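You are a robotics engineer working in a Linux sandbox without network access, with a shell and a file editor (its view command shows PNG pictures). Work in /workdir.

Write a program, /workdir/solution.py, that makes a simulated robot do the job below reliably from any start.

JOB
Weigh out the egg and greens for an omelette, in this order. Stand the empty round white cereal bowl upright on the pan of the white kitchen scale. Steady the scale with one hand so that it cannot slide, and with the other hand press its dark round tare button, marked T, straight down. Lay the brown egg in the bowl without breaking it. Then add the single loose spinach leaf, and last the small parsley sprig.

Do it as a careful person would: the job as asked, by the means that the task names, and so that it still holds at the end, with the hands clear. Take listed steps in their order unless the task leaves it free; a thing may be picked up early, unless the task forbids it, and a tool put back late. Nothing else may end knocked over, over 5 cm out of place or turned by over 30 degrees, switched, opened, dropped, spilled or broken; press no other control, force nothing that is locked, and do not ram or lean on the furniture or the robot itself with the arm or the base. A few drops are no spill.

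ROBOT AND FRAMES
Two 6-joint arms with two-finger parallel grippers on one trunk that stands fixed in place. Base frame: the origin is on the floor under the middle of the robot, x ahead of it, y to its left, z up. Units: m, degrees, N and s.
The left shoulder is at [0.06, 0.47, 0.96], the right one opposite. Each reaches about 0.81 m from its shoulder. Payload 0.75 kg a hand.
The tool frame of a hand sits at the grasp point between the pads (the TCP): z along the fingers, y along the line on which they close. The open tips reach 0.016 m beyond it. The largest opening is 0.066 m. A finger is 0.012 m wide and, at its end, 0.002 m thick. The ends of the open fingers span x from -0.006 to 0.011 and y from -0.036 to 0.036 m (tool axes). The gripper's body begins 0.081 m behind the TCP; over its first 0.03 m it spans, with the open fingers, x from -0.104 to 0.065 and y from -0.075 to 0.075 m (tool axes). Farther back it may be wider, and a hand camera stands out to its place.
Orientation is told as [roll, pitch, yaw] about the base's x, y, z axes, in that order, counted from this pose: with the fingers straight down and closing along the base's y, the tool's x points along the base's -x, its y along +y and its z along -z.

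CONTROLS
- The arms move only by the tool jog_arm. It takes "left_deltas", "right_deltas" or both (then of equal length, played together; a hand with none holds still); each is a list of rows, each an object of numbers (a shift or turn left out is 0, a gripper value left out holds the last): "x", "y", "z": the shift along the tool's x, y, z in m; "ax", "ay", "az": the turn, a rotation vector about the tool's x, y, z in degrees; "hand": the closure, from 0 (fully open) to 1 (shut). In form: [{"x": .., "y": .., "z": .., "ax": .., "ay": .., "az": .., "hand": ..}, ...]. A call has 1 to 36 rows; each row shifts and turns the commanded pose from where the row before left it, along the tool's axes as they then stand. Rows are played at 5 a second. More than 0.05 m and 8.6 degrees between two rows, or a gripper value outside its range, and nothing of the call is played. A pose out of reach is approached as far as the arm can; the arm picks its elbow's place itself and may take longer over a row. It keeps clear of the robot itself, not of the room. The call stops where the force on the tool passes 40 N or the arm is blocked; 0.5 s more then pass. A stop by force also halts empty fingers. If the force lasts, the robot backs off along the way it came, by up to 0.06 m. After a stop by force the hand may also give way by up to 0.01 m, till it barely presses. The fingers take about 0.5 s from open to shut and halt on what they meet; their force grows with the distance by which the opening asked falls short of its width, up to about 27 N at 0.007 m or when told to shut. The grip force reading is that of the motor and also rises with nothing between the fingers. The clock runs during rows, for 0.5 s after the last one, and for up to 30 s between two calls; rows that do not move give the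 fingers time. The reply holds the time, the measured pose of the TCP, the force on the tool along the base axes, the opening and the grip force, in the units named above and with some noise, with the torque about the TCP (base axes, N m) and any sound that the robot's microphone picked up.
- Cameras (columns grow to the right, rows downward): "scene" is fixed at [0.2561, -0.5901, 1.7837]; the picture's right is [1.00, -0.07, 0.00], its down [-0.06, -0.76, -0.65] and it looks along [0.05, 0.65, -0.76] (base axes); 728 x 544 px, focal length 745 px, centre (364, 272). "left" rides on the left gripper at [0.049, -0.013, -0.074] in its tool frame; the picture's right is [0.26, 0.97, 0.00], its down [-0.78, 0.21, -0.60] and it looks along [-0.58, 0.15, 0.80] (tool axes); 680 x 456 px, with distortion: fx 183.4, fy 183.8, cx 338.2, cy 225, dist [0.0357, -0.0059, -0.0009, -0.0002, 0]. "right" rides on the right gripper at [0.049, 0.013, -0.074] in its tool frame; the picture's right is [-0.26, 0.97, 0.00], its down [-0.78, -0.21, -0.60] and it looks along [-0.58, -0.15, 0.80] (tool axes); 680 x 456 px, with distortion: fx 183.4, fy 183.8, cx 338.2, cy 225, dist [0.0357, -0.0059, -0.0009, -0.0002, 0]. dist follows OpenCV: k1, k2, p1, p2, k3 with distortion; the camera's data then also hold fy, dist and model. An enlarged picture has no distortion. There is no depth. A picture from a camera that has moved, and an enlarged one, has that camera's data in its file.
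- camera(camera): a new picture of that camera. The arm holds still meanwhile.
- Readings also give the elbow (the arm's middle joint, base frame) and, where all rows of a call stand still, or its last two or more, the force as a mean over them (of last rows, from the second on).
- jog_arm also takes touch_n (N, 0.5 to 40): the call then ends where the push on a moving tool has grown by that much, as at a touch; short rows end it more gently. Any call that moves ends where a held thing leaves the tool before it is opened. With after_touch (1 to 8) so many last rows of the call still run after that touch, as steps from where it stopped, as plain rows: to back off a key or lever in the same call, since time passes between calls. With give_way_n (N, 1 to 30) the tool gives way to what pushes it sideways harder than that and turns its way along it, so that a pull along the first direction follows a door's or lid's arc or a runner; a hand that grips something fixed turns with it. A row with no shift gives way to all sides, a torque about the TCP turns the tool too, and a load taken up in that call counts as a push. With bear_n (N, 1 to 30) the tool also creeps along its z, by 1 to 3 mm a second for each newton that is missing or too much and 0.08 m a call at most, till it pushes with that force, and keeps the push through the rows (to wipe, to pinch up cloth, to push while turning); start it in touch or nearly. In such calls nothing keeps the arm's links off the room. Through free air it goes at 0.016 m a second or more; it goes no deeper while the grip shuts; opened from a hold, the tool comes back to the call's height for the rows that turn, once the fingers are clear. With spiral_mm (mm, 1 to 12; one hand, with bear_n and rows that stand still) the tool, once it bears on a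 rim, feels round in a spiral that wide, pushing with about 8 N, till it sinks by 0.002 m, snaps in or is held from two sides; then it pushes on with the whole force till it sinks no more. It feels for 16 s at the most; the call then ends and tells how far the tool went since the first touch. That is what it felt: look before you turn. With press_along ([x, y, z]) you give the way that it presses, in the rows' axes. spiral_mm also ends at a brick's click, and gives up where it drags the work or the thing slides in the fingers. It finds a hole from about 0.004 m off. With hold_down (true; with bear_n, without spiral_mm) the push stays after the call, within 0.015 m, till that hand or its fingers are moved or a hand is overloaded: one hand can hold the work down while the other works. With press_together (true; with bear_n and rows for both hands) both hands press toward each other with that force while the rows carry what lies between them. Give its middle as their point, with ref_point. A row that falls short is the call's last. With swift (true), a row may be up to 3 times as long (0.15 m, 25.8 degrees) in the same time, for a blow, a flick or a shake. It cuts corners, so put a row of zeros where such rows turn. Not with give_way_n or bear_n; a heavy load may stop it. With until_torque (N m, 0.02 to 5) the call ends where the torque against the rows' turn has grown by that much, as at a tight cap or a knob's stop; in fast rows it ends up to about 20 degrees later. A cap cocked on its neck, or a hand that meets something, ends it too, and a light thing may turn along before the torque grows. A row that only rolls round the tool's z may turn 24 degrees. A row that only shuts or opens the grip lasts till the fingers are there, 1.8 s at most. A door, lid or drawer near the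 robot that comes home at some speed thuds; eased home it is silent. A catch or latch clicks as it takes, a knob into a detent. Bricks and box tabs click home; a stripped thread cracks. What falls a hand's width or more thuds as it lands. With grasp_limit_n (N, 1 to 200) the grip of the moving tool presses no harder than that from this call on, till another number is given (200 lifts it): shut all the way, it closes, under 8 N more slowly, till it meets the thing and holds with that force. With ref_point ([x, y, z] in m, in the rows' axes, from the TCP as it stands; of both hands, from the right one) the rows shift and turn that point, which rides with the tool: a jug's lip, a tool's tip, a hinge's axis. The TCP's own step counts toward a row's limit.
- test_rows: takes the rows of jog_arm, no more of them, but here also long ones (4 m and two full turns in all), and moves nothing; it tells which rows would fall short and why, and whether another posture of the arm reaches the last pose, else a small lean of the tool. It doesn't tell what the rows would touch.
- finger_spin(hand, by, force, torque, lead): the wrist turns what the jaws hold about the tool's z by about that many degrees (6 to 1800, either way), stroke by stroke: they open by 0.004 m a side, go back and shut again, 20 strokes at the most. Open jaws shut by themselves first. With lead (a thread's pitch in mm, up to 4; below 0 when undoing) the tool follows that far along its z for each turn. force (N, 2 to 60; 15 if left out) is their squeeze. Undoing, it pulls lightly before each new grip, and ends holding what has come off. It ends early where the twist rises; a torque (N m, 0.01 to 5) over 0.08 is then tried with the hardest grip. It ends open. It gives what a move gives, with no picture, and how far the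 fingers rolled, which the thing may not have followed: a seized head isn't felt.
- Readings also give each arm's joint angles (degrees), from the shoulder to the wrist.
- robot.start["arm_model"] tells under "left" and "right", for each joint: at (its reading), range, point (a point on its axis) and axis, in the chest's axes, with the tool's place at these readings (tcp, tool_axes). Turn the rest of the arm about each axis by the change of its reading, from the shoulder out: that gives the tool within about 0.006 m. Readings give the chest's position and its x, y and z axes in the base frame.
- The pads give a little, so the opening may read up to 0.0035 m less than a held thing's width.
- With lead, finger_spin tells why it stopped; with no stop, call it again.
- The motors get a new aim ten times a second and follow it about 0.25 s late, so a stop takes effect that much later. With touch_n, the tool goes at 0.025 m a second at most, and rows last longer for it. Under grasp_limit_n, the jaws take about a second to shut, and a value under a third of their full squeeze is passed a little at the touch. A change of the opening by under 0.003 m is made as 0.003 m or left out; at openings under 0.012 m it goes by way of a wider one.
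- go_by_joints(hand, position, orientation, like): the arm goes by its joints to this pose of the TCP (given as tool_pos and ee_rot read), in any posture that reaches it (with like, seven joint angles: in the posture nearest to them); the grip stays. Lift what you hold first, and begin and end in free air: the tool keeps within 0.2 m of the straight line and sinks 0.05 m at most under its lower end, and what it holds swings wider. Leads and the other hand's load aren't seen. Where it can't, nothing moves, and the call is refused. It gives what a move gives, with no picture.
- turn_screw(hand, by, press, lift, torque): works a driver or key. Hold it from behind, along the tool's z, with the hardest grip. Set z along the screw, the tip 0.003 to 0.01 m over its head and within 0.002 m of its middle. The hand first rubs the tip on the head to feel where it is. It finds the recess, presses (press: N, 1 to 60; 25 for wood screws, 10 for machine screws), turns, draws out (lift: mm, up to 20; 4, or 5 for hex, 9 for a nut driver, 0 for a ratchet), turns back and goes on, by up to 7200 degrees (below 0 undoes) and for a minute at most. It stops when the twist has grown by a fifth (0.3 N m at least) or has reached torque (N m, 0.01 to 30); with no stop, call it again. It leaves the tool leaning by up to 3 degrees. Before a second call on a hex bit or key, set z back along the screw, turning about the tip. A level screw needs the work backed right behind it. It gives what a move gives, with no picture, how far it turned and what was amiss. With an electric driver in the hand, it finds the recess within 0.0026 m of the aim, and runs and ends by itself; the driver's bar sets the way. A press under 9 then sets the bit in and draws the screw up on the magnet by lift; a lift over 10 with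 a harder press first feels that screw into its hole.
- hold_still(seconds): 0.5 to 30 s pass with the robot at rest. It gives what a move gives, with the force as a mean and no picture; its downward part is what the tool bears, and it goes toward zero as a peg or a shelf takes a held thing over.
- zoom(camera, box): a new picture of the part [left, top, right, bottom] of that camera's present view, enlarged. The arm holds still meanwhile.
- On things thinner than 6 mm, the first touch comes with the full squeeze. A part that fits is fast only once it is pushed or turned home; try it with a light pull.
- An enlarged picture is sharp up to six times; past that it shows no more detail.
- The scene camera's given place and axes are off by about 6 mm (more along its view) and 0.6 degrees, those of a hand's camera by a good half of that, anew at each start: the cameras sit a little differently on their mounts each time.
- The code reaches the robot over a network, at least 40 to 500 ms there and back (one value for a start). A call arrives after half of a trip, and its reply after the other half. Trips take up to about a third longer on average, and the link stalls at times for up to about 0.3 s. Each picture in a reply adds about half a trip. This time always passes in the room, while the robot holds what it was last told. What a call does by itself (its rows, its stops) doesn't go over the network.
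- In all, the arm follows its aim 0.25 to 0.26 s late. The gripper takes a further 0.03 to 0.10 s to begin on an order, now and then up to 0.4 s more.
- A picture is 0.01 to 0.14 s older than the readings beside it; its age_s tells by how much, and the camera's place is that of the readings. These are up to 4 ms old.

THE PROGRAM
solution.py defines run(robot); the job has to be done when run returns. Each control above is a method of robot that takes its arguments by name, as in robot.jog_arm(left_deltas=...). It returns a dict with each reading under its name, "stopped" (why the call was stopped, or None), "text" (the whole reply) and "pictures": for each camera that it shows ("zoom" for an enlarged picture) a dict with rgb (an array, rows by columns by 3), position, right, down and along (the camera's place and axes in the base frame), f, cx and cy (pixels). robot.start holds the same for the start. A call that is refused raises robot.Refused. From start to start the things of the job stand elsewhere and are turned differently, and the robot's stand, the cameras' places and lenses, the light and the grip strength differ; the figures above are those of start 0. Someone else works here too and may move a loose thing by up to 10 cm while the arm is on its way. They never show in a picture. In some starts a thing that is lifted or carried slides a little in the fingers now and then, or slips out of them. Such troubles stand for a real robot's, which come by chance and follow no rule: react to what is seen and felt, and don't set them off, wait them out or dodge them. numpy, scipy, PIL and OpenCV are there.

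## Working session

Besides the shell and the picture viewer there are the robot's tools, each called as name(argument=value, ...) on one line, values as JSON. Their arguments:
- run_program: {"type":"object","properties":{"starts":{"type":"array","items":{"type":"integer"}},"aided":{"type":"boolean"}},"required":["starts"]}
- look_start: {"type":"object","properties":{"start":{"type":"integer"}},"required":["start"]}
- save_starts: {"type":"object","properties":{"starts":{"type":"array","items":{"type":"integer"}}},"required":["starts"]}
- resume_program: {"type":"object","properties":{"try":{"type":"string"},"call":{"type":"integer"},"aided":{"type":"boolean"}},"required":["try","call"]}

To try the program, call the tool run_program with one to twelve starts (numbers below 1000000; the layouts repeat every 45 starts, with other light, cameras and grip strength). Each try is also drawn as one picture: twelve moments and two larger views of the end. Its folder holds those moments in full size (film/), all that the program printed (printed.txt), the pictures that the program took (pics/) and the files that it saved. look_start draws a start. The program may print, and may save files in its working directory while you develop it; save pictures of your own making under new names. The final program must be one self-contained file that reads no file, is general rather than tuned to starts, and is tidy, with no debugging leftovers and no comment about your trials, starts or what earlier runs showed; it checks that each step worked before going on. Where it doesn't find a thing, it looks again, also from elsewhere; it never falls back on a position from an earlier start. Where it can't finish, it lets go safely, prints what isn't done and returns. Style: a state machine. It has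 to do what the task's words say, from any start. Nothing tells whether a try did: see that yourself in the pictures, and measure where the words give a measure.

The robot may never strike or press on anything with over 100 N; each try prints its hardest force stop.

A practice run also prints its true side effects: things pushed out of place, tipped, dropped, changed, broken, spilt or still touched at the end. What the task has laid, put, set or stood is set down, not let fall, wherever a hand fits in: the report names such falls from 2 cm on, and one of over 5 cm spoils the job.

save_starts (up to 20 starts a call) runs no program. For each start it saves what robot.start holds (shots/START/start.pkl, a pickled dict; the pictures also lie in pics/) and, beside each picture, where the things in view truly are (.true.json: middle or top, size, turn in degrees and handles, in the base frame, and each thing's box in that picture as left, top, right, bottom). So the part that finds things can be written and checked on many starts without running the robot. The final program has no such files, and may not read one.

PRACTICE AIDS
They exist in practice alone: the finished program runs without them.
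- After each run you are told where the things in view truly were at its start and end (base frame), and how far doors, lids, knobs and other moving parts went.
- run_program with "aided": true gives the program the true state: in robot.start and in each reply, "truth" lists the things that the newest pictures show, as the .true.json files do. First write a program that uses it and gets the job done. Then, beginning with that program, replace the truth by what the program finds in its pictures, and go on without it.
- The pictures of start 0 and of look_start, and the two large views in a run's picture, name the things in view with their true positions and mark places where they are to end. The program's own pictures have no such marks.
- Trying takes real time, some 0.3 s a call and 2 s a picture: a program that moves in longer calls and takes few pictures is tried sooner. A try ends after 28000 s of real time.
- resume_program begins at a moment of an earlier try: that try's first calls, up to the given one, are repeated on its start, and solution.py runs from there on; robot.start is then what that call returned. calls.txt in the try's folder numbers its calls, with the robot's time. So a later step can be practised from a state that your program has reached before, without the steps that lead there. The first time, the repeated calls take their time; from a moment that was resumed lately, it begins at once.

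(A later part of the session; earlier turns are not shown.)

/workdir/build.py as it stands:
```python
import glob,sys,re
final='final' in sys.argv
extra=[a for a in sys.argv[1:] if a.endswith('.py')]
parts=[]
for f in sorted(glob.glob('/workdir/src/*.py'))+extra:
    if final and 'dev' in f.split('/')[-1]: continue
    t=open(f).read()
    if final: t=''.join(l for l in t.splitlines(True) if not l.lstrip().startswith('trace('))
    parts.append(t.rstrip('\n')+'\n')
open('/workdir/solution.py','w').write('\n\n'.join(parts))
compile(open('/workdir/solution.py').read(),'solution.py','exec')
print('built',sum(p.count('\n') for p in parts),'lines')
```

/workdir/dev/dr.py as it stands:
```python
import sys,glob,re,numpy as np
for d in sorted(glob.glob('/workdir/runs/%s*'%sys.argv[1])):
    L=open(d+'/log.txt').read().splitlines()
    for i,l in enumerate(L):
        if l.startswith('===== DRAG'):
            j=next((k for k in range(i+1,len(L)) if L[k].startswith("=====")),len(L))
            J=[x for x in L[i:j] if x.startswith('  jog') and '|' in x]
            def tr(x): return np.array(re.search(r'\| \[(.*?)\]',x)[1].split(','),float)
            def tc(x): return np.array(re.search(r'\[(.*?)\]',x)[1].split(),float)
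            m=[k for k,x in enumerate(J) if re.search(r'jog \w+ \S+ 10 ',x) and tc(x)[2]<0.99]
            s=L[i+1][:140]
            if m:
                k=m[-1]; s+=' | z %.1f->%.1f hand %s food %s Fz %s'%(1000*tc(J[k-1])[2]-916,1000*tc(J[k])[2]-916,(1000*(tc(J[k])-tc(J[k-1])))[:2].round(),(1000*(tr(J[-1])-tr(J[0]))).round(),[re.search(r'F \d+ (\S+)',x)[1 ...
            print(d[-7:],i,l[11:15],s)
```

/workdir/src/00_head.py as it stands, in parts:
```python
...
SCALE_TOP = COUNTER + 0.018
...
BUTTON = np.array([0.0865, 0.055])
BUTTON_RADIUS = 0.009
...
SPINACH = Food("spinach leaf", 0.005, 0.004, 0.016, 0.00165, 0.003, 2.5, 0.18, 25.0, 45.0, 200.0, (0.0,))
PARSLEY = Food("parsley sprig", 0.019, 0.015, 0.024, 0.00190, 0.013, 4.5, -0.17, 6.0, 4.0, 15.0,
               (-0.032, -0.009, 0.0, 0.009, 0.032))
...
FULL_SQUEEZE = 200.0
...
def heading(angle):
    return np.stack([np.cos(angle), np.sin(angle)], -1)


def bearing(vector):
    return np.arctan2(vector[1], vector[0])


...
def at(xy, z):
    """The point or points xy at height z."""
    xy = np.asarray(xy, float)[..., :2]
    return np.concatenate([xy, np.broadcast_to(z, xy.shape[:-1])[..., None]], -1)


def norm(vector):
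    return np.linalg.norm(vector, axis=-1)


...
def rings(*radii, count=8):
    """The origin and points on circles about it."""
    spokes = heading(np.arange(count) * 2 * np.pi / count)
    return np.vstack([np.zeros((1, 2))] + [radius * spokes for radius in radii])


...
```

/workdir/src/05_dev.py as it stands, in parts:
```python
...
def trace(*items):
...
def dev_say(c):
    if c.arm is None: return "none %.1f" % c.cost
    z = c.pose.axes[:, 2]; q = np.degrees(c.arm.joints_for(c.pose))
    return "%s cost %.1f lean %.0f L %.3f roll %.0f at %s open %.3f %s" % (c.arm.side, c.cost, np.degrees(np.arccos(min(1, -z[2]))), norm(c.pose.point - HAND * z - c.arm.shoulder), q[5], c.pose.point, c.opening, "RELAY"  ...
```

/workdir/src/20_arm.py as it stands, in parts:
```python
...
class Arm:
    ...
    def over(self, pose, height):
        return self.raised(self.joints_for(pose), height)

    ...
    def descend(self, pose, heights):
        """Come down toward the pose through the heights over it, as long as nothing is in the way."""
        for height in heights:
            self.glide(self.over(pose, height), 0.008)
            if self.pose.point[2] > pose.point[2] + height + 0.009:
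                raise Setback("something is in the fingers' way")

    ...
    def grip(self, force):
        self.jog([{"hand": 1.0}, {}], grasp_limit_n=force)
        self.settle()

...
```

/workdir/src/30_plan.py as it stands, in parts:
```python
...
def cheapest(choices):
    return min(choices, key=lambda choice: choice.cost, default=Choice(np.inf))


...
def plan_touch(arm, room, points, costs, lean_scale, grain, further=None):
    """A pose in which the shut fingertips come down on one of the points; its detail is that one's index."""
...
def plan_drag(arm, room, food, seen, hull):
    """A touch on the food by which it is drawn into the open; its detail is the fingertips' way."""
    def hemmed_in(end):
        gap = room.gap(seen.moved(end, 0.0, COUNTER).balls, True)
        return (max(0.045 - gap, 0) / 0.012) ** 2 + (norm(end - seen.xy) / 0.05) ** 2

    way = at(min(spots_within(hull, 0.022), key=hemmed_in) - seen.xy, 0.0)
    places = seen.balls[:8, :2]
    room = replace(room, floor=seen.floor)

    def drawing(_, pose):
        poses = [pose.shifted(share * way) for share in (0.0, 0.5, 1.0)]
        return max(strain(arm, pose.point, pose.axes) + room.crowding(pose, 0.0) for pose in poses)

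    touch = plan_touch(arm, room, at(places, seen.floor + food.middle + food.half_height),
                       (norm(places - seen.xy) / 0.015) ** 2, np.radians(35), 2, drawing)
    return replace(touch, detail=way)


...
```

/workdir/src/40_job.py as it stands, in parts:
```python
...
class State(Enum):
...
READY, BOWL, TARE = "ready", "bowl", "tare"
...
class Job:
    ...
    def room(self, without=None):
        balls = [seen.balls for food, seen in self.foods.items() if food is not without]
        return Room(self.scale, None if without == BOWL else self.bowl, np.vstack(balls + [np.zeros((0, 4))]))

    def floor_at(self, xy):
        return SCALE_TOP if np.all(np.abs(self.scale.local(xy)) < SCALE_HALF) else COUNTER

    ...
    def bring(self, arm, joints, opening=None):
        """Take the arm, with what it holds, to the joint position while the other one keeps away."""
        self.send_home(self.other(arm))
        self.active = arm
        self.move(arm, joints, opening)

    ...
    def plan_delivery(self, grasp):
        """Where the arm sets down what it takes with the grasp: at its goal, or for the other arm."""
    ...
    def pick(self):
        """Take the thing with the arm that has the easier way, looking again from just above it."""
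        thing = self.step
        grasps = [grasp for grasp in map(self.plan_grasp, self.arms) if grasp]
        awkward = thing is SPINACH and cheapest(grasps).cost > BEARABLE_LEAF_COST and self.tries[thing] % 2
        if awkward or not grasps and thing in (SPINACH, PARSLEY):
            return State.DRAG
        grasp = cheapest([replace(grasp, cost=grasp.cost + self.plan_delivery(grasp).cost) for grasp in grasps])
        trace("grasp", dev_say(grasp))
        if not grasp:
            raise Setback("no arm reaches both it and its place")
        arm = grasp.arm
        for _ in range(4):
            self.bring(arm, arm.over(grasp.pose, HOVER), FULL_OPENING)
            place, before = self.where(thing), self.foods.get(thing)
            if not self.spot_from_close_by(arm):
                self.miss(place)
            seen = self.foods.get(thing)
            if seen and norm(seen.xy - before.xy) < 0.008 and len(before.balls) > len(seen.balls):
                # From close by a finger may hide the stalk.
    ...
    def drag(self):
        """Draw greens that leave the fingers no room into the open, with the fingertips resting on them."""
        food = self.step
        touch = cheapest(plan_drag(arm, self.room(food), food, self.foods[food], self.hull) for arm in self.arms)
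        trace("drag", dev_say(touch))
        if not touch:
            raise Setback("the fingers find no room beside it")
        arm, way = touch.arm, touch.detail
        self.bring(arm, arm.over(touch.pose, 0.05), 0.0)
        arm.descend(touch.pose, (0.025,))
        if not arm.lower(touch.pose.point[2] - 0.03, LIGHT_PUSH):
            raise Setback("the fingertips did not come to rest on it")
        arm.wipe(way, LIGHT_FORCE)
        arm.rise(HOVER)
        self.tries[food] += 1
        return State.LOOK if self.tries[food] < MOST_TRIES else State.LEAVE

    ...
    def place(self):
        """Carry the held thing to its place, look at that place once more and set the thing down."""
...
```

```bash
cd /workdir && python3 - <<'E'
import re
p='src/30_plan.py'; t=open(p).read()
old=t[t.index("    places = seen.balls[:8, :2]\n"):t.index("    room = replace(room, floor=seen.floor)\n\n    def drawing")]
t=t.replace(old,"    # Behind its middle the fingertips find a hold whichever side is up.\n    offsets = rings(0.006)\n    places = seen.xy + offsets + 0.011 * heading(bearing(-way))\n")
t=t.replace("""    touch = plan_touch(arm, room, at(places, seen.floor + food.middle + food.half_height),
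                       (norm(places - seen.xy) / 0.015) ** 2, np.radians(35), 2, drawing)
""","""    touch = plan_touch(arm, room, at(places, seen.floor + food.middle + food.half_height),
                       (norm(offsets) / 0.005) ** 2, np.radians(35), 2, drawing)
""")
open(p,'w').write(t)
p='src/40_job.py'; t=open(p).read()
t=t.replace("""        self.bring(arm, arm.over(touch.pose, 0.05), 0.0)
        arm.descend(touch.pose, (0.025,))
""","""        self.bring(arm, arm.over(touch.pose, 0.05), 0.0)
        arm.grip(FULL_SQUEEZE)
        arm.descend(touch.pose, (0.025,))
""")
t=t.replace("""        balls = [seen.balls for food, seen in self.foods.items() if food is not without]
""","""        balls = [seen.balls for food, seen in self.foods.items() if food is not without]
        if TARE in self.done:
            # The button must not be pressed again.
            balls.append(np.r_[self.scale.place(BUTTON), SCALE_TOP, BUTTON_RADIUS + 0.003])
""")
open(p,'w').write(t)
E
sed -n '/^def plan_drag/,/^# ---/p' src/30_plan.py; python3 build.py dev/e18.py; ls runs | tail -14; grep -h RESULT runs/056*/log.txt | cut -c1-170 | head -80
```

```text
def plan_drag(arm, room, food, seen, hull):
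    """A touch on the food by which it is drawn into the open; its detail is the fingertips' way."""
    def hemmed_in(end):
        gap = room.gap(seen.moved(end, 0.0, COUNTER).balls, True)
        return (max(0.045 - gap, 0) / 0.012) ** 2 + (norm(end - seen.xy) / 0.05) ** 2

    way = at(min(spots_within(hull, 0.022), key=hemmed_in) - seen.xy, 0.0)
    # Behind its middle the fingertips find a hold whichever side is up.
    offsets = rings(0.006)
    places = seen.xy + offsets + 0.011 * heading(bearing(-way))
    room = replace(room, floor=seen.floor)

    def drawing(_, pose):
        poses = [pose.shifted(share * way) for share in (0.0, 0.5, 1.0)]
        return max(strain(arm, pose.point, pose.axes) + room.crowding(pose, 0.0) for pose in poses)

    touch = plan_touch(arm, room, at(places, seen.floor + food.middle + food.half_height),
                       (norm(offsets) / 0.005) ** 2, np.radians(35), 2, drawing)
    return replace(touch, detail=way)


# ---------------------------------------------------------------- bringing the button within reach
built 2154 lines
054_start39
054_start43
054_start6
055_start1
055_start10
055_start13
055_start21
055_start3
055_start7
056_start10
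056_start21
056_start3
056_start39
056_start7
RESULT spin bowl 105 scale -19 z 22 tilt 10 OK NE LO PI
RESULT spin bowl 187 scale 63 z 4 tilt 173 OK NE LO PI
RESULT spin bowl 112 scale -10 z 22 tilt 10 OK NE LO PI
RESULT spin bowl 104 scale -21 z 22 tilt 10 FAIL NE LO PI DR LO PI DR LO PI DR LO PI DR LO PI DR LO PI DR !find no room beside it RE NE LO PI DR LO PI DR !find no room be
RESULT pars bowl 204 scale 70 z 7 tilt 153 OK NE LO PI
RESULT pars bowl 123 scale 27 z 32 tilt 53 OK NE LO PI !no longer where it was RE NE LO PI
RESULT pars bowl 201 scale 65 z 23 tilt 162 OK NE LO PI
RESULT pars bowl 203 scale 64 z 7 tilt 153 OK NE LO PI
RESULT pars bowl 173 scale 59 z 7 tilt 153 OK NE LO PI
RESULT pars bowl 161 scale 75 z 21 tilt 21 OK NE LO PI
RESULT spin bowl 146 scale 35 z 4 tilt 10 OK NE LO PI
RESULT spin bowl 149 scale 34 z 4 tilt 10 OK NE LO PI DR LO PI
RESULT spin bowl 178 scale 83 z 4 tilt 173 OK NE LO PI
RESULT spin bowl 137 scale 57 z 4 tilt 173 OK NE LO PI
RESULT spin bowl 141 scale 60 z 4 tilt 10 OK NE LO PI DR LO PI
RESULT spin bowl 117 scale 37 z 4 tilt 10 OK NE LO PI DR LO PI
RESULT pars bowl 156 scale 33 z 7 tilt 153 OK NE LO PI
RESULT pars bowl 205 scale 86 z 21 tilt 21 OK NE LO PI
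RESULT pars bowl 151 scale 50 z 21 tilt 21 OK NE LO PI
RESULT pars bowl 123 scale 1 z 34 tilt 174 OK NE LO PI
RESULT pars bowl 209 scale 84 z 21 tilt 21 OK NE LO PI
RESULT pars bowl 201 scale 72 z 21 tilt 21 OK NE LO PI
RESULT spin bowl 108 scale 17 z 4 tilt 10 OK NE LO PI DR LO PI
RESULT spin bowl 120 scale 29 z 4 tilt 10 OK NE LO PI
RESULT spin bowl 116 scale 17 z 4 tilt 10 OK NE LO PI DR LO PI
RESULT spin bowl 125 scale 35 z 4 tilt 10 OK NE LO PI
RESULT spin bowl 105 scale 13 z 4 tilt 10 OK NE LO PI DR LO PI
RESULT spin bowl 105 scale 22 z 4 tilt 9 OK NE LO PI DR LO PI DR LO PI DR LO PI
RESULT pars bowl 161 scale 81 z 21 tilt 21 OK NE LO PI
RESULT pars bowl 190 scale 102 z 21 tilt 21 OK NE LO PI
RESULT pars bowl 118 scale 19 z 23 tilt 162 OK NE LO PI
RESULT pars bowl 335 scale 192 z -76 tilt 110 FAIL NE LO PI !did not get hold of it RE NE LO PI !did not get hold of it RE NE LO PI !did not get hold of it RE NE LO PI !d
RESULT spin bowl 145 scale 32 z 4 tilt 10 OK NE LO PI
RESULT spin bowl 151 scale 36 z 4 tilt 173 OK NE LO PI
RESULT spin bowl 135 scale 16 z 4 tilt 173 OK NE LO PI DR LO PI DR LO PI DR LO PI DR LO PI DR LO PI
RESULT spin bowl 209 scale 90 z 4 tilt 10 OK NE LO PI
RESULT spin bowl 135 scale 19 z 4 tilt 173 OK NE LO PI DR LO PI DR LO PI DR LO PI
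RESULT spin bowl 154 scale 32 z 4 tilt 173 OK NE LO PI DR LO PI
RESULT pars bowl 182 scale 87 z 21 tilt 21 OK NE LO PI
RESULT pars bowl 227 scale 62 z 7 tilt 153 OK NE LO PI
RESULT pars bowl 123 scale 3 z 38 tilt 137 FAIL NE LO PI ! both it and its place RE NE LO PI ! both it and its place RE NE LO PI ! both it and its place RE NE LO PI ! bot
RESULT spin bowl 133 scale 24 z 4 tilt 173 OK NE LO PI
RESULT spin bowl 126 scale 25 z 4 tilt 10 OK NE LO PI
RESULT spin bowl 130 scale 35 z 4 tilt 173 OK NE LO PI DR LO PI
RESULT spin bowl 139 scale 27 z 4 tilt 10 OK NE LO PI DR LO PI
RESULT spin bowl 142 scale 25 z 4 tilt 173 OK NE LO PI
RESULT spin bowl 116 scale 27 z 4 tilt 173 FAIL NE LO PI DR LO PI DR LO PI DR LO PI DR LO PI DR LO PI DR LO PI DR LO PI !did not get hold of it RE NE LO PI DR LO PI DR LO
RESULT pars bowl 177 scale 53 z 6 tilt 115 OK NE LO PI
RESULT pars bowl 182 scale 62 z 23 tilt 162 OK NE LO PI
RESULT pars bowl 190 scale 26 z 21 tilt 21 OK NE LO PI
RESULT pars bowl 110 scale 0 z 32 tilt 30 OK NE LO PI !did not get hold of it RE NE LO PI
RESULT pars bowl 204 scale 111 z 21 tilt 21 OK NE LO PI
RESULT pars bowl 142 scale 38 z 6 tilt 135 OK NE LO PI
```

```bash
cd /workdir && python3 - <<'E'
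p='src/40_job.py'; t=open(p).read()
t=t.replace("""        if awkward or not grasps and thing in (SPINACH, PARSLEY):
            return State.DRAG
        grasp = cheapest([replace(grasp, cost=grasp.cost + self.plan_delivery(grasp).cost) for grasp in grasps])
        trace("grasp", dev_say(grasp))
""","""        grasp = cheapest([replace(grasp, cost=grasp.cost + self.plan_delivery(grasp).cost) for grasp in grasps])
        trace("grasp", dev_say(grasp))
        if awkward or not grasp and thing in (SPINACH, PARSLEY):
            return State.DRAG
""")
open(p,'w').write(t)
E
python3 build.py dev/e18.py
```

```text
built 2154 lines
```

run_program(starts=[3,7,10,21,39,13], aided=true)

```text
start 3: the program ran to its end; ended at 1046 s after 530 calls; force stops 0; side effects: none; picture: runs/057_start3/film.png
truly, at the start (base frame, m): cereal bowl middle [0.361, 0.276, 0.934], turned -88.0 degrees; kitchen scale pan top [0.465, 0.014, 0.918], turned 1.0 degrees; kitchen scale middle [0.465, -0.004, 0.909], turned 1.0 degrees; kitchen scale tare button middle [0.522, -0.089, 0.919], slid to -0.0 (shut 0.0, open 0.002); egg middle [0.518, -0.227, 0.919], turned -180.0 degrees; spinach leaf middle [0.257, -0.143, 0.904], turned 112.0 degrees; parsley sprig middle [0.292, 0.057, 0.921], turned 114.0 degrees; top right island drawer middle [0.477, 0.02, 0.779], slid to 0.0 (shut 0.0, open 0.475)
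truly, at the end (base frame, m): cereal bowl middle [0.468, 0.001, 0.952], turned -102.0 degrees; kitchen scale pan top [0.465, 0.014, 0.918], turned 1.0 degrees; kitchen scale middle [0.465, -0.004, 0.909], turned 1.0 degrees; kitchen scale tare button middle [0.522, -0.089, 0.919], slid to -0.0 (shut 0.0, open 0.002); egg middle [0.518, -0.227, 0.919], turned -180.0 degrees; spinach leaf middle [0.467, 0.016, 0.93], turned 49.0 degrees; parsley sprig middle [0.464, -0.017, 0.965], turned -129.0 degrees; china garlic spoon middle [0.585, 0.645, 0.916], turned -59.0 degrees; square dinner plate middle [0.659, 0.453, 0.914], turned -83.0 degrees; china salt spoon middle [0.635, 0.669, 0.916], turned -57.0 degrees
truly, parts that move: kitchen scale tare button slides from 0 (shut) to 2 (open) mm: -0 at the start, -0 to -0 on the way, -0 at the end; top right island drawer slides from 0 (shut) to 475 (open) mm: 0 at the start, 0 to 0 on the way, 0 at the end; dial turns from 0 (shut) to 355 (open) degrees: 0 at the start, 0 to 0 on the way, 0 at the end; second right island drawer slides from 0 (shut) to 475 (open) mm: 0 at the start, 0 to 0 on the way, 0 at the end; third right island drawer slides from 0 (shut) to 475 (open) mm: 0 at the start, 0 to 0 on the way, 0 at the end

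start 7: the program ran to its end; ended at 699 s after 458 calls; force stops 0; side effects: none; picture: runs/057_start7/film.png
truly, at the start (base frame, m): cereal bowl middle [0.359, 0.38, 0.934], turned 10.0 degrees; kitchen scale pan top [0.424, 0.013, 0.918], turned 91.0 degrees; kitchen scale middle [0.442, 0.013, 0.909], turned 91.0 degrees; kitchen scale tare button middle [0.527, 0.069, 0.919], slid to -0.0 (shut 0.0, open 0.002); egg middle [0.423, -0.131, 0.919], turned -50.0 degrees; spinach leaf middle [0.264, -0.144, 0.904], turned -45.0 degrees; parsley sprig middle [0.392, 0.201, 0.921], turned -32.0 degrees; top right island drawer middle [0.477, 0.07, 0.779], slid to 0.0 (shut 0.0, open 0.475)
truly, at the end (base frame, m): cereal bowl middle [0.435, 0.018, 0.952], turned -37.0 degrees; kitchen scale middle [0.446, 0.028, 0.909], turned 82.0 degrees; kitchen scale tare button middle [0.538, 0.07, 0.919], slid to -0.0 (shut 0.0, open 0.002); egg middle [0.423, -0.131, 0.919], turned -49.0 degrees; spinach leaf middle [0.434, 0.019, 0.93], turned -142.0 degrees; parsley sprig middle [0.419, 0.131, 0.932], turned 24.0 degrees; square dinner plate middle [0.659, 0.503, 0.914], turned -83.0 degrees
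truly, parts that move: kitchen scale tare button slides from 0 (shut) to 2 (open) mm: -0 at the start, -0 to -0 on the way, -0 at the end; top right island drawer slides from 0 (shut) to 475 (open) mm: 0 at the start, 0 to 0 on the way, 0 at the end; dial turns from 0 (shut) to 355 (open) degrees: 0 at the start, 0 to 0 on the way, 0 at the end; second right island drawer slides from 0 (shut) to 475 (open) mm: 0 at the start, 0 to 0 on the way, 0 at the end

start 10: the program ran to its end; ended at 878 s after 537 calls; force stops 1, the hardest at 40 N; side effects: none; picture: runs/057_start10/film.png
truly, at the start (base frame, m): cereal bowl middle [0.43, 0.15, 0.934], turned -90.0 degrees; kitchen scale pan top [0.468, -0.06, 0.918], turned -90.0 degrees; kitchen scale middle [0.45, -0.06, 0.909], turned -90.0 degrees; kitchen scale tare button middle [0.364, -0.115, 0.919], slid to -0.0 (shut 0.0, open 0.002); egg middle [0.284, -0.315, 0.919], turned -34.0 degrees; spinach leaf middle [0.276, -0.09, 0.904], turned -111.0 degrees; parsley sprig middle [0.283, 0.164, 0.921], turned 136.0 degrees; top right island drawer middle [0.477, -0.03, 0.779], slid to 0.0 (shut 0.0, open 0.475)
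truly, at the end (base frame, m): cereal bowl middle [0.473, -0.076, 0.952], turned -96.0 degrees; kitchen scale pan top [0.468, -0.06, 0.918], turned -90.0 degrees; kitchen scale middle [0.45, -0.06, 0.909], turned -90.0 degrees; kitchen scale tare button middle [0.364, -0.115, 0.919], slid to -0.0 (shut 0.0, open 0.002); egg middle [0.284, -0.315, 0.919], turned -34.0 degrees; spinach leaf middle [0.471, -0.071, 0.93], turned -136.0 degrees; parsley sprig middle [0.478, -0.057, 0.965], turned 96.0 degrees; square dinner plate middle [0.659, 0.403, 0.914], turned -83.0 degrees
truly, parts that move: kitchen scale tare button slides from 0 (shut) to 2 (open) mm: -0 at the start, -0 to -0 on the way, -0 at the end; top right island drawer slides from 0 (shut) to 475 (open) mm: 0 at the start, 0 to 0 on the way, 0 at the end; second right island drawer slides from 0 (shut) to 475 (open) mm: 0 at the start, 0 to 0 on the way, 0 at the end; dial turns from 0 (shut) to 355 (open) degrees: 0 at the start, 0 to 0 on the way, 0 at the end

start 21: the program ran to its end; ended at 794 s after 511 calls; force stops 0; side effects: none; picture: runs/057_start21/film.png
truly, at the start (base frame, m): cereal bowl middle [0.417, 0.177, 0.934], turned -91.0 degrees; kitchen scale pan top [0.468, -0.01, 0.918], turned -90.0 degrees; kitchen scale middle [0.45, -0.01, 0.909], turned -90.0 degrees; kitchen scale tare button middle [0.364, -0.065, 0.919], slid to -0.0 (shut 0.0, open 0.002); egg middle [0.464, -0.194, 0.919], turned 75.0 degrees; spinach leaf middle [0.373, -0.231, 0.904], turned -57.0 degrees; parsley sprig middle [0.277, 0.156, 0.921], turned 84.0 degrees; top right island drawer middle [0.477, 0.02, 0.779], slid to 0.0 (shut 0.0, open 0.475)
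truly, at the end (base frame, m): cereal bowl middle [0.466, -0.019, 0.952], turned -101.0 degrees; kitchen scale pan top [0.468, -0.01, 0.918], turned -90.0 degrees; kitchen scale middle [0.45, -0.01, 0.909], turned -90.0 degrees; kitchen scale tare button middle [0.364, -0.065, 0.919], slid to -0.0 (shut 0.0, open 0.002); egg middle [0.464, -0.194, 0.919], turned 75.0 degrees; spinach leaf middle [0.469, -0.028, 0.932], turned 52.0 degrees; parsley sprig middle [0.467, -0.026, 0.947], turned -94.0 degrees; square dinner plate middle [0.659, 0.453, 0.914], turned -83.0 degrees; china salt spoon middle [0.635, 0.669, 0.916], turned -57.0 degrees
truly, parts that move: kitchen scale tare button slides from 0 (shut) to 2 (open) mm: -0 at the start, -0 to -0 on the way, -0 at the end; top right island drawer slides from 0 (shut) to 475 (open) mm: 0 at the start, 0 to 0 on the way, 0 at the end; second right island drawer slides from 0 (shut) to 475 (open) mm: 0 at the start, 0 to 0 on the way, 0 at the end; dial turns from 0 (shut) to 355 (open) degrees: 0 at the start, 0 to 0 on the way, 0 at the end; third right island drawer slides from 0 (shut) to 475 (open) mm: 0 at the start, 0 to 0 on the way, 0 at the end

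start 39: the program ran to its end; ended at 1253 s after 669 calls; force stops 0; side effects: none; picture: runs/057_start39/film.png
truly, at the start (base frame, m): cereal bowl middle [0.48, 0.25, 0.934], turned -90.0 degrees; kitchen scale pan top [0.548, -0.032, 0.918], turned -91.0 degrees; kitchen scale middle [0.53, -0.031, 0.909], turned -91.0 degrees; kitchen scale tare button middle [0.443, -0.084, 0.919], slid to -0.0 (shut 0.0, open 0.002); egg middle [0.463, -0.16, 0.919], turned -74.0 degrees; spinach leaf middle [0.346, -0.103, 0.904], turned 42.0 degrees; parsley sprig middle [0.332, 0.259, 0.921], turned 83.0 degrees; top right island drawer middle [0.527, 0.07, 0.779], slid to 0.0 (shut 0.0, open 0.475)
truly, at the end (base frame, m): cereal bowl middle [0.546, -0.034, 0.952], turned -132.0 degrees; kitchen scale pan top [0.549, -0.031, 0.918], turned -92.0 degrees; kitchen scale middle [0.531, -0.03, 0.909], turned -92.0 degrees; kitchen scale tare button middle [0.443, -0.082, 0.919], slid to -0.0 (shut 0.0, open 0.002); egg middle [0.463, -0.16, 0.919], turned -74.0 degrees; spinach leaf middle [0.553, -0.02, 0.93], turned -159.0 degrees; parsley sprig middle [0.538, -0.027, 0.962], turned 107.0 degrees
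truly, parts that move: kitchen scale tare button slides from 0 (shut) to 2 (open) mm: -0 at the start, -0 to 0.7 on the way, -0 at the end; top right island drawer slides from 0 (shut) to 475 (open) mm: 0 at the start, 0 to 0 on the way, 0 at the end; second right island drawer slides from 0 (shut) to 475 (open) mm: 0 at the start, 0 to 0 on the way, 0 at the end; dial turns from 0 (shut) to 355 (open) degrees: 0 at the start, 0 to 0 on the way, 0 at the end

start 13: the program ran to its end; ended at 853 s after 507 calls; force stops 0; side effects: none; picture: runs/057_start13/film.png
truly, at the start (base frame, m): cereal bowl middle [0.45, 0.202, 0.934], turned -7.0 degrees; kitchen scale pan top [0.471, -0.048, 0.918], turned 180.0 degrees; kitchen scale middle [0.471, -0.03, 0.909], turned 180.0 degrees; kitchen scale tare button middle [0.416, 0.056, 0.919], slid to -0.0 (shut 0.0, open 0.002); egg middle [0.299, -0.203, 0.919], turned -22.0 degrees; spinach leaf middle [0.318, -0.077, 0.904], turned -102.0 degrees; parsley sprig middle [0.296, 0.261, 0.921], turned 171.0 degrees; top right island drawer middle [0.477, 0.07, 0.779], slid to 0.0 (shut 0.0, open 0.475)
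truly, at the end (base frame, m): cereal bowl middle [0.477, -0.052, 0.952], turned 5.0 degrees; kitchen scale pan top [0.471, -0.048, 0.918], turned -180.0 degrees; kitchen scale middle [0.471, -0.03, 0.909], turned -180.0 degrees; kitchen scale tare button middle [0.416, 0.056, 0.919], slid to -0.0 (shut 0.0, open 0.002); egg middle [0.299, -0.203, 0.919], turned -22.0 degrees; spinach leaf middle [0.481, -0.049, 0.93], turned 86.0 degrees; parsley sprig middle [0.461, -0.04, 0.965], turned -66.0 degrees; square dinner plate middle [0.659, 0.503, 0.914], turned -83.0 degrees
truly, parts that move: kitchen scale tare button slides from 0 (shut) to 2 (open) mm: -0 at the start, -0 to -0 on the way, -0 at the end; top right island drawer slides from 0 (shut) to 475 (open) mm: 0 at the start, 0 to 0 on the way, 0 at the end; dial turns from 0 (shut) to 355 (open) degrees: 0 at the start, 0 to 0 on the way, 0 at the end; second right island drawer slides from 0 (shut) to 475 (open) mm: 0 at the start, 0 to 0 on the way, 0 at the end; third right island drawer slides from 0 (shut) to 475 (open) mm: 0 at the start, 0 to 0 on the way, 0 at the end
```

```bash
cd /workdir && grep RESULT runs/057*/log.txt | sed 's/runs.057_start//; s/.log.txt:RESULT//' | grep -E "DR|FAIL|!" | cut -c1-200; echo; grep -c RESULT runs/057*/log.txt; python3 dev/dr.py 057 | cut -c1-260; grep -n "STOP" runs/057_start10/log.txt | cut -c1-250
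```

```text
10 spin bowl 150 scale 25 z 4 tilt 10 OK NE LO PI DR LO PI
10 spin bowl 111 scale -11 z 22 tilt 10 OK NE LO PI DR LO PI DR LO PI
10 spin bowl 112 scale -11 z 21 tilt 173 OK NE LO PI DR LO PI DR LO PI
10 spin bowl 103 scale -23 z 21 tilt 173 OK NE LO PI DR !e from after the stop) RE NE LO PI DR LO PI
13 spin bowl 105 scale 15 z 4 tilt 173 OK NE LO PI DR LO PI
13 spin bowl 94 scale 3 z 13 tilt 37 OK NE LO PI DR !find no room beside it RE NE LO PI DR LO PI
13 spin bowl 125 scale 35 z 4 tilt 10 OK NE LO PI !did not get hold of it RE NE LO PI !did not get hold of it RE NE LO PI DR LO PI
13 pars bowl 136 scale 9 z 32 tilt 57 OK NE LO PI !no longer where it was RE NE LO PI
21 spin bowl 134 scale 58 z 4 tilt 10 OK NE LO PI DR LO PI
21 spin bowl 106 scale 30 z 4 tilt 10 OK NE LO PI DR LO PI PI DR LO PI
21 spin bowl 124 scale 37 z 4 tilt 173 OK NE LO PI DR LO PI
21 pars bowl 89 scale -13 z 35 tilt 21 OK NE LO PI !ld thing left the tool RE NE LO PI
3 spin bowl 99 scale 14 z 4 tilt 10 OK NE LO PI DR LO PI
3 spin bowl 110 scale 27 z 4 tilt 10 OK NE LO PI DR LO PI
3 pars bowl 152 scale 17 z 21 tilt 21 OK NE LO PI !ld thing left the tool RE NE LO PI
3 pars bowl 91 scale -7 z 38 tilt 74 OK NE LO PI DR LO PI !did not get hold of it RE NE LO PI DR LO PI
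39 spin bowl 134 scale 23 z 14 tilt 157 OK NE LO PI DR LO PI
39 spin bowl 148 scale 34 z 4 tilt 10 OK NE LO PI DR LO PI
39 spin bowl 98 scale -14 z 23 tilt 176 OK NE LO PI DR LO PI !did not get hold of it RE NE LO PI DR LO PI
39 spin bowl 81 scale -39 z 22 tilt 2 OK NE LO PI DR !find no room beside it RE NE LO PI
39 spin bowl 84 scale -27 z 22 tilt 6 OK NE LO PI DR LO PI
7 spin bowl 102 scale -4 z 22 tilt 10 OK NE LO PI DR !find no room beside it RE NE LO PI !ld thing left the tool RE NE LO PI DR LO PI
7 spin bowl 132 scale 22 z 4 tilt 173 OK NE LO PI DR LO PI
7 pars bowl 103 scale 28 z 32 tilt 57 FAIL NE LO PI !is in the fingers' way RE NE LO PI !is in the fingers' way RE NE LO PI !is in the fingers' way RE NE LO PI !is in the fingers' way RE NE LO PI !is 

runs/057_start10/log.txt:12
runs/057_start13/log.txt:12
runs/057_start21/log.txt:12
runs/057_start3/log.txt:12
runs/057_start39/log.txt:12
runs/057_start7/log.txt:7
start10 211 spin drag right cost 0.4 lean 8 L 0.491 roll -28 at [ 0.322  -0.0596  0.9253] open 0.000 [-0.0372 -0.0045  0.    ] | z 6.4->5.8 hand [-30.  -5.] food [-34.  -5.   0.] Fz ['5.90', '10.7']
start10 290 spin drag right cost 0.5 lean 16 L 0.493 roll -24 at [ 0.3566 -0.0584  0.9437] open 0.000 [-0.0728 -0.0054  0.    ] | z 25.0->5.7 hand [-72.  -5.] food [-32.   1. -18.] Fz ['3.10', '-0.1']
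start10 319 spin drag right cost 1.2 lean 16 L 0.472 roll -23 at [ 0.3245 -0.0561  0.9257] open 0.000 [-0.0411 -0.0068  0.    ] | z 5.6->5.0 hand [-31.  -7.] food [-36.  -8.   0.] Fz ['6.20', '9.60']
start10 455 spin drag right cost 0.5 lean 16 L 0.504 roll -24 at [ 0.3592 -0.0456  0.9437] open 0.000 [-0.0755 -0.0035  0.    ] | z 23.6->2.9 hand [-75.  -4.] food [-36.   2. -18.] Fz ['6.80', '-0.8']
start10 485 spin drag right cost 2.1 lean 16 L 0.481 roll -22 at [ 0.3222 -0.0441  0.9257] open 0.000 [-0.0448 -0.0045  0.    ] | z 6.6->5.7 hand [-36.  -4.] food [-40.  -4.   0.] Fz ['7.50', '9.10']
start10 562 spin drag right cost 2.2 lean 24 L 0.487 roll -17 at [ 0.3653 -0.042   0.9438] open 0.000 [-0.0893 -0.007   0.    ] | z 24.7->20.9 hand [-42.  -4.] food [-43.  12. -18.] Fz ['6.20', '-5.2']
start10 594 spin drag right cost 3.4 lean 24 L 0.473 roll -16 at [ 0.325  -0.0262  0.9258] open 0.000 [-0.0495 -0.0074  0.    ] | z 6.4->5.3 hand [-40.  -7.] food [-45.  -6.   0.] Fz ['6.10', '8.20']
start13 159 spin drag left cost 2.3 lean 24 L 0.549 roll 23 at [ 0.3574 -0.0471  0.9258] open 0.000 [-0.0368  0.0018  0.    ] | z 7.0->6.1 hand [-23.   6.] food [-30.   6.   0.] Fz ['3.80', '9.90']
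start13 251 spin drag none 40.0
start13 264 spin drag left cost 7.6 lean 40 L 0.546 roll 10 at [ 0.3624 -0.0929  0.925 ] open 0.000 [-0.0607  0.0045  0.    ] | z 21.6->6.9 hand [-49.   8.] food [-31.  -4.  -9.] Fz ['11.0', '7.60']
start13 484 spin drag right cost 1.0 lean 24 L 0.455 roll -12 at [ 0.3576 -0.0705  0.9258] open 0.000 [-0.0455  0.0046  0.    ] | z 5.8->5.7 hand [-34.   3.] food [-41.   6.   0.] Fz ['6.90', '8.00']
start21 158 spin drag right cost 0.1 lean 8 L 0.521 roll -38 at [ 0.4518 -0.1297  0.9259] open 0.000 [-0.0442 -0.0083  0.    ] | z 6.1->6.1 hand [-38. -10.] food [-39.  -9.   0.] Fz ['5.10', '8.70']
start21 239 spin drag right cost 2.3 lean 40 L 0.420 roll 51 at [ 0.4504 -0.1091  0.925 ] open 0.000 [-0.0467 -0.0377  0.    ] | z 5.3->1.6 hand [-41. -37.] food [-3. -4.  0.] Fz ['7.00', '4.10']
start21 280 spin drag right cost 1.1 lean 32 L 0.443 roll 53 at [ 0.4486 -0.1133  0.9256] open 0.000 [-0.0431 -0.0323  0.    ] | z 5.5->5.5 hand [-38. -30.] food [-38. -34.   0.] Fz ['5.00', '7.90']
start21 526 spin drag right cost 1.1 lean 24 L 0.457 roll 54 at [ 0.423  -0.1065  0.9258] open 0.000 [-0.0322 -0.0359  0.    ] | z 2.0->2.0 hand [-30. -32.] food [ -8. -44.   0.] Fz ['11.5', '7.30']
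_start3 161 spin drag right cost 0.6 lean 8 L 0.548 roll -27 at [ 0.3425 -0.0017  0.9253] open 0.000 [-0.033  -0.0543  0.    ] | z 8.1->6.5 hand [-31. -53.] food [-30. -52.   0.] Fz ['5.70', '7.70']
_start3 393 spin drag right cost 0.3 lean 8 L 0.517 roll -59 at [ 0.3304 -0.0284  0.9253] open 0.000 [-0.0221 -0.0294  0.    ] | z 5.8->5.0 hand [-19. -27.] food [-20. -27.   0.] Fz ['4.10', '7.80']
_start3 880 pars drag left cost 1.0 lean 24 L 0.518 roll 19 at [ 0.3511 -0.0044  0.9508] open 0.000 [-0.0445  0.0703  0.    ] | z 31.3->10.0 hand [-44.  71.] food [ 3.  0. -3.] Fz ['5.60', '-0.5']
_start3 963 pars drag left cost 0.5 lean 16 L 0.544 roll 25 at [ 0.3428 -0.0121  0.9507] open 0.000 [-0.0365  0.0917  0.    ] | z 23.2->4.3 hand [-39.  91.] food [-77.  40. -16.] Fz ['8.60', '0.70']
start39 215 spin drag right cost 2.1 lean 16 L 0.529 roll -23 at [ 0.4047 -0.0393  0.9257] open 0.000 [-0.0516  0.004   0.    ] | z 19.7->2.2 hand [-47.   2.] food [-14.   4. -10.] Fz ['9.50', '5.60']
start39 292 spin drag right cost 0.2 lean 0 L 0.557 roll 59 at [ 0.4025 -0.0625  0.925 ] open 0.000 [-0.0392 -0.0062  0.    ] | z 6.3->6.0 hand [-33.  -8.] food [-34.  -8.   0.] Fz ['10.0', '9.10']
start39 430 spin drag right cost 3.8 lean 32 L 0.473 roll -59 at [ 0.4373 -0.0652  0.9436] open 0.000 [-0.0745  0.0105  0.    ] | z 24.6->3.7 hand [-74.  10.] food [-44.   8. -19.] Fz ['5.90', '-1.2']
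start39 506 spin drag right cost 2.1 lean 16 L 0.521 roll -23 at [ 0.4044 -0.0505  0.9257] open 0.000 [-0.0362  0.0008  0.    ] | z 4.9->4.1 hand [-26.  -2.] food [-32.   4.   0.] Fz ['9.90', '9.90']
start39 593 spin drag none 40.0
start39 659 spin drag right cost 5.9 lean 48 L 0.434 roll 140 at [ 0.4612 -0.107   0.9421] open 0.000 [-0.1109  0.009   0.    ] | z 20.4->-1.9 hand [-108.    8.] food [-1.  0.  0.] Fz ['6.70', '-4.6']
start39 744 spin drag none 40.0
start39 813 spin drag right cost 5.7 lean 32 L 0.488 roll 26 at [ 0.4443 -0.1342  0.9256] open 0.000 [-0.0898  0.0412  0.    ] | z 5.6->5.2 hand [-77.  37.] food [-84.  37.   0.] Fz ['7.70', '8.10']
_start7 160 spin drag none 40.0
_start7 214 spin drag right cost 5.2 lean 48 L 0.403 roll 146 at [ 0.3733 -0.0706  0.9421] open 0.000 [-0.0415 -0.0634  0.    ] | z 22.8->-0.2 hand [-40. -63.] food [  13. -160.  -18.] Fz ['6.60', '-3.8']
_start7 516 spin drag right cost 0.4 lean 8 L 0.495 roll 58 at [ 0.3735 -0.0873  0.9253] open 0.000 [-0.0275 -0.036   0.    ] | z 6.8->7.1 hand [-26. -31.] food [-27. -33.   0.] Fz ['5.70', '8.10']
580:  jog right 520.2000 10 [ 0.3232 -0.0482  0.9369] L 0.469 F 14 -5.2000 o 0.0000  STOP stopped in row 8 (right hand): the force on the tool passed its limit at 40 N (the readings are from after the stop); the commanded pose is now the measured one
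```

```bash
cd /workdir && sed -n '214,232p' runs/057_start7/log.txt | cut -c1-230; echo ...; n=$(grep -n "fingers' way" runs/057_start7/log.txt | head -1 | cut -d: -f1); sed -n "$((n-32)),$((n+36))p" runs/057_start7/log.txt | grep -v miss | cut -c1-230
```

```text
grasp right cost 10.8 lean 23 L 0.469 roll -1 at [ 0.3789 -0.0636  0.9379] open 0.064 0.041543955639839626
===== DRAG spinach leaf
drag right cost 5.2 lean 48 L 0.403 roll 146 at [ 0.3733 -0.0706  0.9421] open 0.000 [-0.0415 -0.0634  0.    ]
  jog right 198.8000 18 [ 0.3745 -0.0721  0.9943] L 0.402 F 6 6.2000 o 0.0000   | [0.383, -0.069, 0.922] tilt 10
     miss [ 0.03  0.2   0.19  0.31 -0.48 -0.7 ] drag [0.14 1.22 0.36 0.1  0.27 0.1 ] [ 1.  1.  1. -1. -1.  1.]
  jog right 199.8000 2 [ 0.3741 -0.0718  0.9931] L 0.402 F 5 4.6000 o 0.0000   | [0.383, -0.069, 0.922] tilt 10
  jog right 200.5000 1 [ 0.374  -0.0719  0.9928] L 0.402 F 4 4.1000 o 0.0000   | [0.383, -0.069, 0.922] tilt 10
  jog right 202.1000 5 [ 0.3726 -0.0702  0.9675] L 0.401 F 5 5.1000 o 0.0000   | [0.383, -0.069, 0.922] tilt 10
     miss [-0.05  0.17  0.02 -0.43 -0.03  0.52] drag [0.14 1.22 0.36 0.1  0.27 0.1 ] [-0.5  1.   1.   1.  -1.  -1. ]
  jog right 202.8000 1 [ 0.3734 -0.07    0.9624] L 0.401 F 5 4.3000 o 0.0000   | [0.383, -0.069, 0.922] tilt 10
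  jog right 203.6000 1 [ 0.3728 -0.0694  0.9585] L 0.402 F 5 3.7000 o 0.0000   | [0.383, -0.069, 0.922] tilt 10
  jog right 204.3000 1 [ 0.3726 -0.0696  0.9548] L 0.401 F 5 3.7000 o 0.0000   | [0.383, -0.069, 0.922] tilt 10
  jog right 205.1000 1 [ 0.3729 -0.0702  0.9505] L 0.401 F 5 4.5000 o 0.0000   | [0.383, -0.069, 0.922] tilt 10
  jog right 205.9000 1 [ 0.3734 -0.0702  0.9469] L 0.401 F 5 4.5000 o 0.0000   | [0.383, -0.069, 0.922] tilt 10
  jog right 206.7000 1 [ 0.3728 -0.0711  0.942 ] L 0.401 F 5 3.1000 o 0.0000   | [0.383, -0.069, 0.922] tilt 10
  jog right 207.4000 1 [ 0.3726 -0.0706  0.9399] L 0.401 F 5 4.9000 o 0.0000   | [0.383, -0.069, 0.922] tilt 9
  jog right 208.2000 1 [ 0.373  -0.0703  0.9392] L 0.401 F 9 8.2000 o 0.0000   | [0.383, -0.069, 0.922] tilt 9
  jog right 208.9000 1 [ 0.373  -0.0701  0.9388] L 0.401 F 14 6.6000 o 0.0000   | [0.383, -0.069, 0.922] tilt 9
  jog right 211.5000 10 [ 0.3327 -0.1334  0.9158] L 0.331 F 16 -3.8000 o 0.0000   | [0.396, -0.229, 0.904] tilt 10 MOVED cereal bowl [0.434, 0.011, 0.952]->[0.435, 0.019, 0.952] MOVED kitchen scale [0.442, 0.013, 0.909]->[0.445, 0
...
===== NEXT parsley sprig
===== LOOK parsley sprig
  jog left 538.6000 17 [0.3708 0.099  1.0477] L 0.561 F 22 -8.5000 o 0.0657   | [0.418, 0.131, 0.932] tilt 57
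  look left v045
scale (Scale(xy=array([0.4381, 0.0135]), angle=np.float64(-0.12911613320497584)), np.float32(0.13353606))
food parsley sprig (array([0.3943, 0.1212]), 102, np.float64(0.067), np.float64(0.039), True, 0.9)
===== PICK parsley sprig
grasp left cost 9.1 lean 15 L 0.468 roll 49 at [0.3912 0.1234 0.9225] open 0.062 0.04049193998864178
  jog left 542.3000 9 [0.3915 0.1236 1.0001] L 0.475 F 5 4.8000 o 0.0657   | [0.418, 0.131, 0.932] tilt 57
  look left v046
food parsley sprig (array([0.3921, 0.1134]), 94, np.float64(0.089), np.float64(0.04), True, 0.9)
grasp left cost 6.7 lean 32 L 0.472 roll 38 at [0.3909 0.1068 0.9302] open 0.063 0.04054474241195488
  jog left 545.3000 8 [0.3904 0.1064 1.0059] L 0.479 F 16 -5.3000 o 0.0657   | [0.418, 0.131, 0.932] tilt 57
  look left v047
food parsley sprig (array([0.3934, 0.1148]), 98, np.float64(0.085), np.float64(0.04), True, 0.9)
grasp left cost 6.3 lean 38 L 0.442 roll 42 at [0.3931 0.1088 0.9301] open 0.062 0.0396142916099307
  jog left 547.4000 4 [0.394  0.1081 0.9694] L 0.448 F 17 -0.6000 o 0.0617   | [0.418, 0.131, 0.932] tilt 57
  look left v048
food parsley sprig (array([0.3978, 0.105 ]), 104, np.float64(0.103), np.float64(0.044), True, 0.9)
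still there [ 4.3929 -9.8363  0.    ]
  jog left 548.5000 2 [0.3937 0.1081 0.9635] L 0.447 F 5 4.8000 o 0.0617   | [0.418, 0.131, 0.932] tilt 57
  jog left 549.6000 3 [0.3945 0.1106 0.9489] L 0.446 F 10 0.9000 o 0.0617   | [0.418, 0.131, 0.932] tilt 57
  jog left 550.8000 3 [0.3951 0.1078 0.9482] L 0.449 F 16 5.1000 o 0.0613   | [0.418, 0.131, 0.932] tilt 57
  jog left 552.1000 4 [0.3962 0.1079 0.9473] L 0.449 F 26 24.7000 o 0.0598   | [0.418, 0.131, 0.932] tilt 57
SETBACK something is in the fingers' way
===== RECOVER parsley sprig
  jog left 554.1000 7 [0.3921 0.1085 0.9823] L 0.447 F 12 -3.2000 o 0.0617   | [0.419, 0.131, 0.932] tilt 57
  jog left 555.5000 4 [0.3903 0.1102 1.01  ] L 0.447 F 13 -2.3000 o 0.0617   | [0.419, 0.131, 0.932] tilt 57
===== NEXT parsley sprig
===== LOOK parsley sprig
  jog left 557.9000 9 [0.3997 0.1092 1.0444] L 0.561 F 24 -8.6000 o 0.0657   | [0.419, 0.131, 0.932] tilt 57
  look left v049
scale (Scale(xy=array([0.4362, 0.025 ]), angle=np.float64(0.0435674247235189)), np.float32(0.0776193))
bowl [(np.float64(0.5698438916887556), array([0.4255, 0.0288, 0.918 ]))]
food parsley sprig (array([0.3933, 0.1206]), 96, np.float64(0.069), np.float64(0.039), True, 0.9)
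===== PICK parsley sprig
grasp left cost 7.3 lean 23 L 0.443 roll 52 at [0.3897 0.1227 0.9227] open 0.064 0.04206793221138604
  jog left 561.7000 9 [0.3876 0.1211 1.0017] L 0.449 F 6 6.1000 o 0.0657   | [0.419, 0.131, 0.932] tilt 57
  look left v050
food parsley sprig (array([0.3934, 0.1116]), 97, np.float64(0.092), np.float64(0.04), True, 0.9)
grasp left cost 7.3 lean 8 L 0.478 roll 39 at [0.3978 0.1381 0.9223] open 0.063 0.041046392899496034
  jog left 564.3000 6 [0.3991 0.1375 0.9663] L 0.483 F 17 -3.7000 o 0.0617   | [0.419, 0.131, 0.932] tilt 57
  look left v051
food parsley sprig (array([0.3933, 0.109 ]), 95, np.float64(0.096), np.float64(0.041), False, 0.9)
still there [-0.1465 -2.6408  0.    ]
  jog left 565.5000 3 [0.3983 0.136  0.9563] L 0.483 F 5 3.9000 o 0.0617   | [0.419, 0.131, 0.932] tilt 57
  jog left 566.7000 3 [0.3997 0.1377 0.943 ] L 0.483 F 3 2.2000 o 0.0617   | [0.419, 0.131, 0.932] tilt 57
  jog left 567.9000 3 [0.3986 0.1371 0.9358] L 0.483 F 9 4.5000 o 0.0616   | [0.419, 0.131, 0.932] tilt 57
  jog left 569.0000 3 [0.3985 0.1371 0.9355] L 0.483 F 19 14.8000 o 0.0612   | [0.419, 0.131, 0.932] tilt 57
SETBACK something is in the fingers' way
===== RECOVER parsley sprig
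  jog left 571.2000 8 [0.3965 0.1397 0.9966] L 0.482 F 11 -3.0000 o 0.0617   | [0.419, 0.131, 0.932] tilt 57
```

```bash
cd /workdir && grep RESULT runs/05[2-5]*/log.txt | sed 's/runs.//; s/.log.txt:RESULT//' | grep spin | grep -E " z (1[0-9]|2[0-9]) " | cut -c1-220; echo; grep RESULT runs/05[67]*/log.txt | sed 's/runs.//; s/.log.txt:RESULT//' | grep spin | grep -E " z (1[0-9]|2[0-9]) " | cut -c1-160; echo; grep -h "MOVED" runs/057*/log.txt | grep -E "MOVED kitchen" | cut -c1-330
```

```text
055_start10 spin bowl 108 scale -29 z 22 tilt 10 OK NE LO PI !ld thing left the tool RE NE LO PI
055_start10 spin bowl 88 scale -44 z 22 tilt 10 OK NE LO PI DR LO PI
055_start10 spin bowl 116 scale -14 z 22 tilt 10 OK NE LO PI
055_start21 spin bowl 114 scale 27 z 14 tilt 159 OK NE LO PI
055_start3 spin bowl 90 scale -36 z 22 tilt 10 OK NE LO PI

056_start10 spin bowl 105 scale -19 z 22 tilt 10 OK NE LO PI
056_start10 spin bowl 112 scale -10 z 22 tilt 10 OK NE LO PI
056_start10 spin bowl 104 scale -21 z 22 tilt 10 FAIL NE LO PI DR LO PI DR LO PI DR LO PI DR LO PI DR LO PI DR !find no room beside it RE NE LO PI DR LO PI DR !
057_start10 spin bowl 111 scale -11 z 22 tilt 10 OK NE LO PI DR LO PI DR LO PI
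057_start10 spin bowl 112 scale -11 z 21 tilt 173 OK NE LO PI DR LO PI DR LO PI
057_start10 spin bowl 103 scale -23 z 21 tilt 173 OK NE LO PI DR !e from after the stop) RE NE LO PI DR LO PI
057_start13 spin bowl 94 scale 3 z 13 tilt 37 OK NE LO PI DR !find no room beside it RE NE LO PI DR LO PI
057_start39 spin bowl 134 scale 23 z 14 tilt 157 OK NE LO PI DR LO PI
057_start39 spin bowl 98 scale -14 z 23 tilt 176 OK NE LO PI DR LO PI !did not get hold of it RE NE LO PI DR LO PI
057_start39 spin bowl 81 scale -39 z 22 tilt 2 OK NE LO PI DR !find no room beside it RE NE LO PI
057_start39 spin bowl 84 scale -27 z 22 tilt 6 OK NE LO PI DR LO PI
057_start7 spin bowl 102 scale -4 z 22 tilt 10 OK NE LO PI DR !find no room beside it RE NE LO PI !ld thing left the tool RE NE LO PI DR LO PI
057_start7 spin bowl 98 scale -16 z 22 tilt 10 OK NE LO PI

  jog right 211.5000 10 [ 0.3327 -0.1334  0.9158] L 0.331 F 16 -3.8000 o 0.0000   | [0.396, -0.229, 0.904] tilt 10 MOVED cereal bowl [0.434, 0.011, 0.952]->[0.435, 0.019, 0.952] MOVED kitchen scale [0.442, 0.013, 0.909]->[0.445, 0.028, 0.909] MOVED spinach leaf [0.383, -0.067, 0.923]->[0.396, -0.229, 0.904]
```

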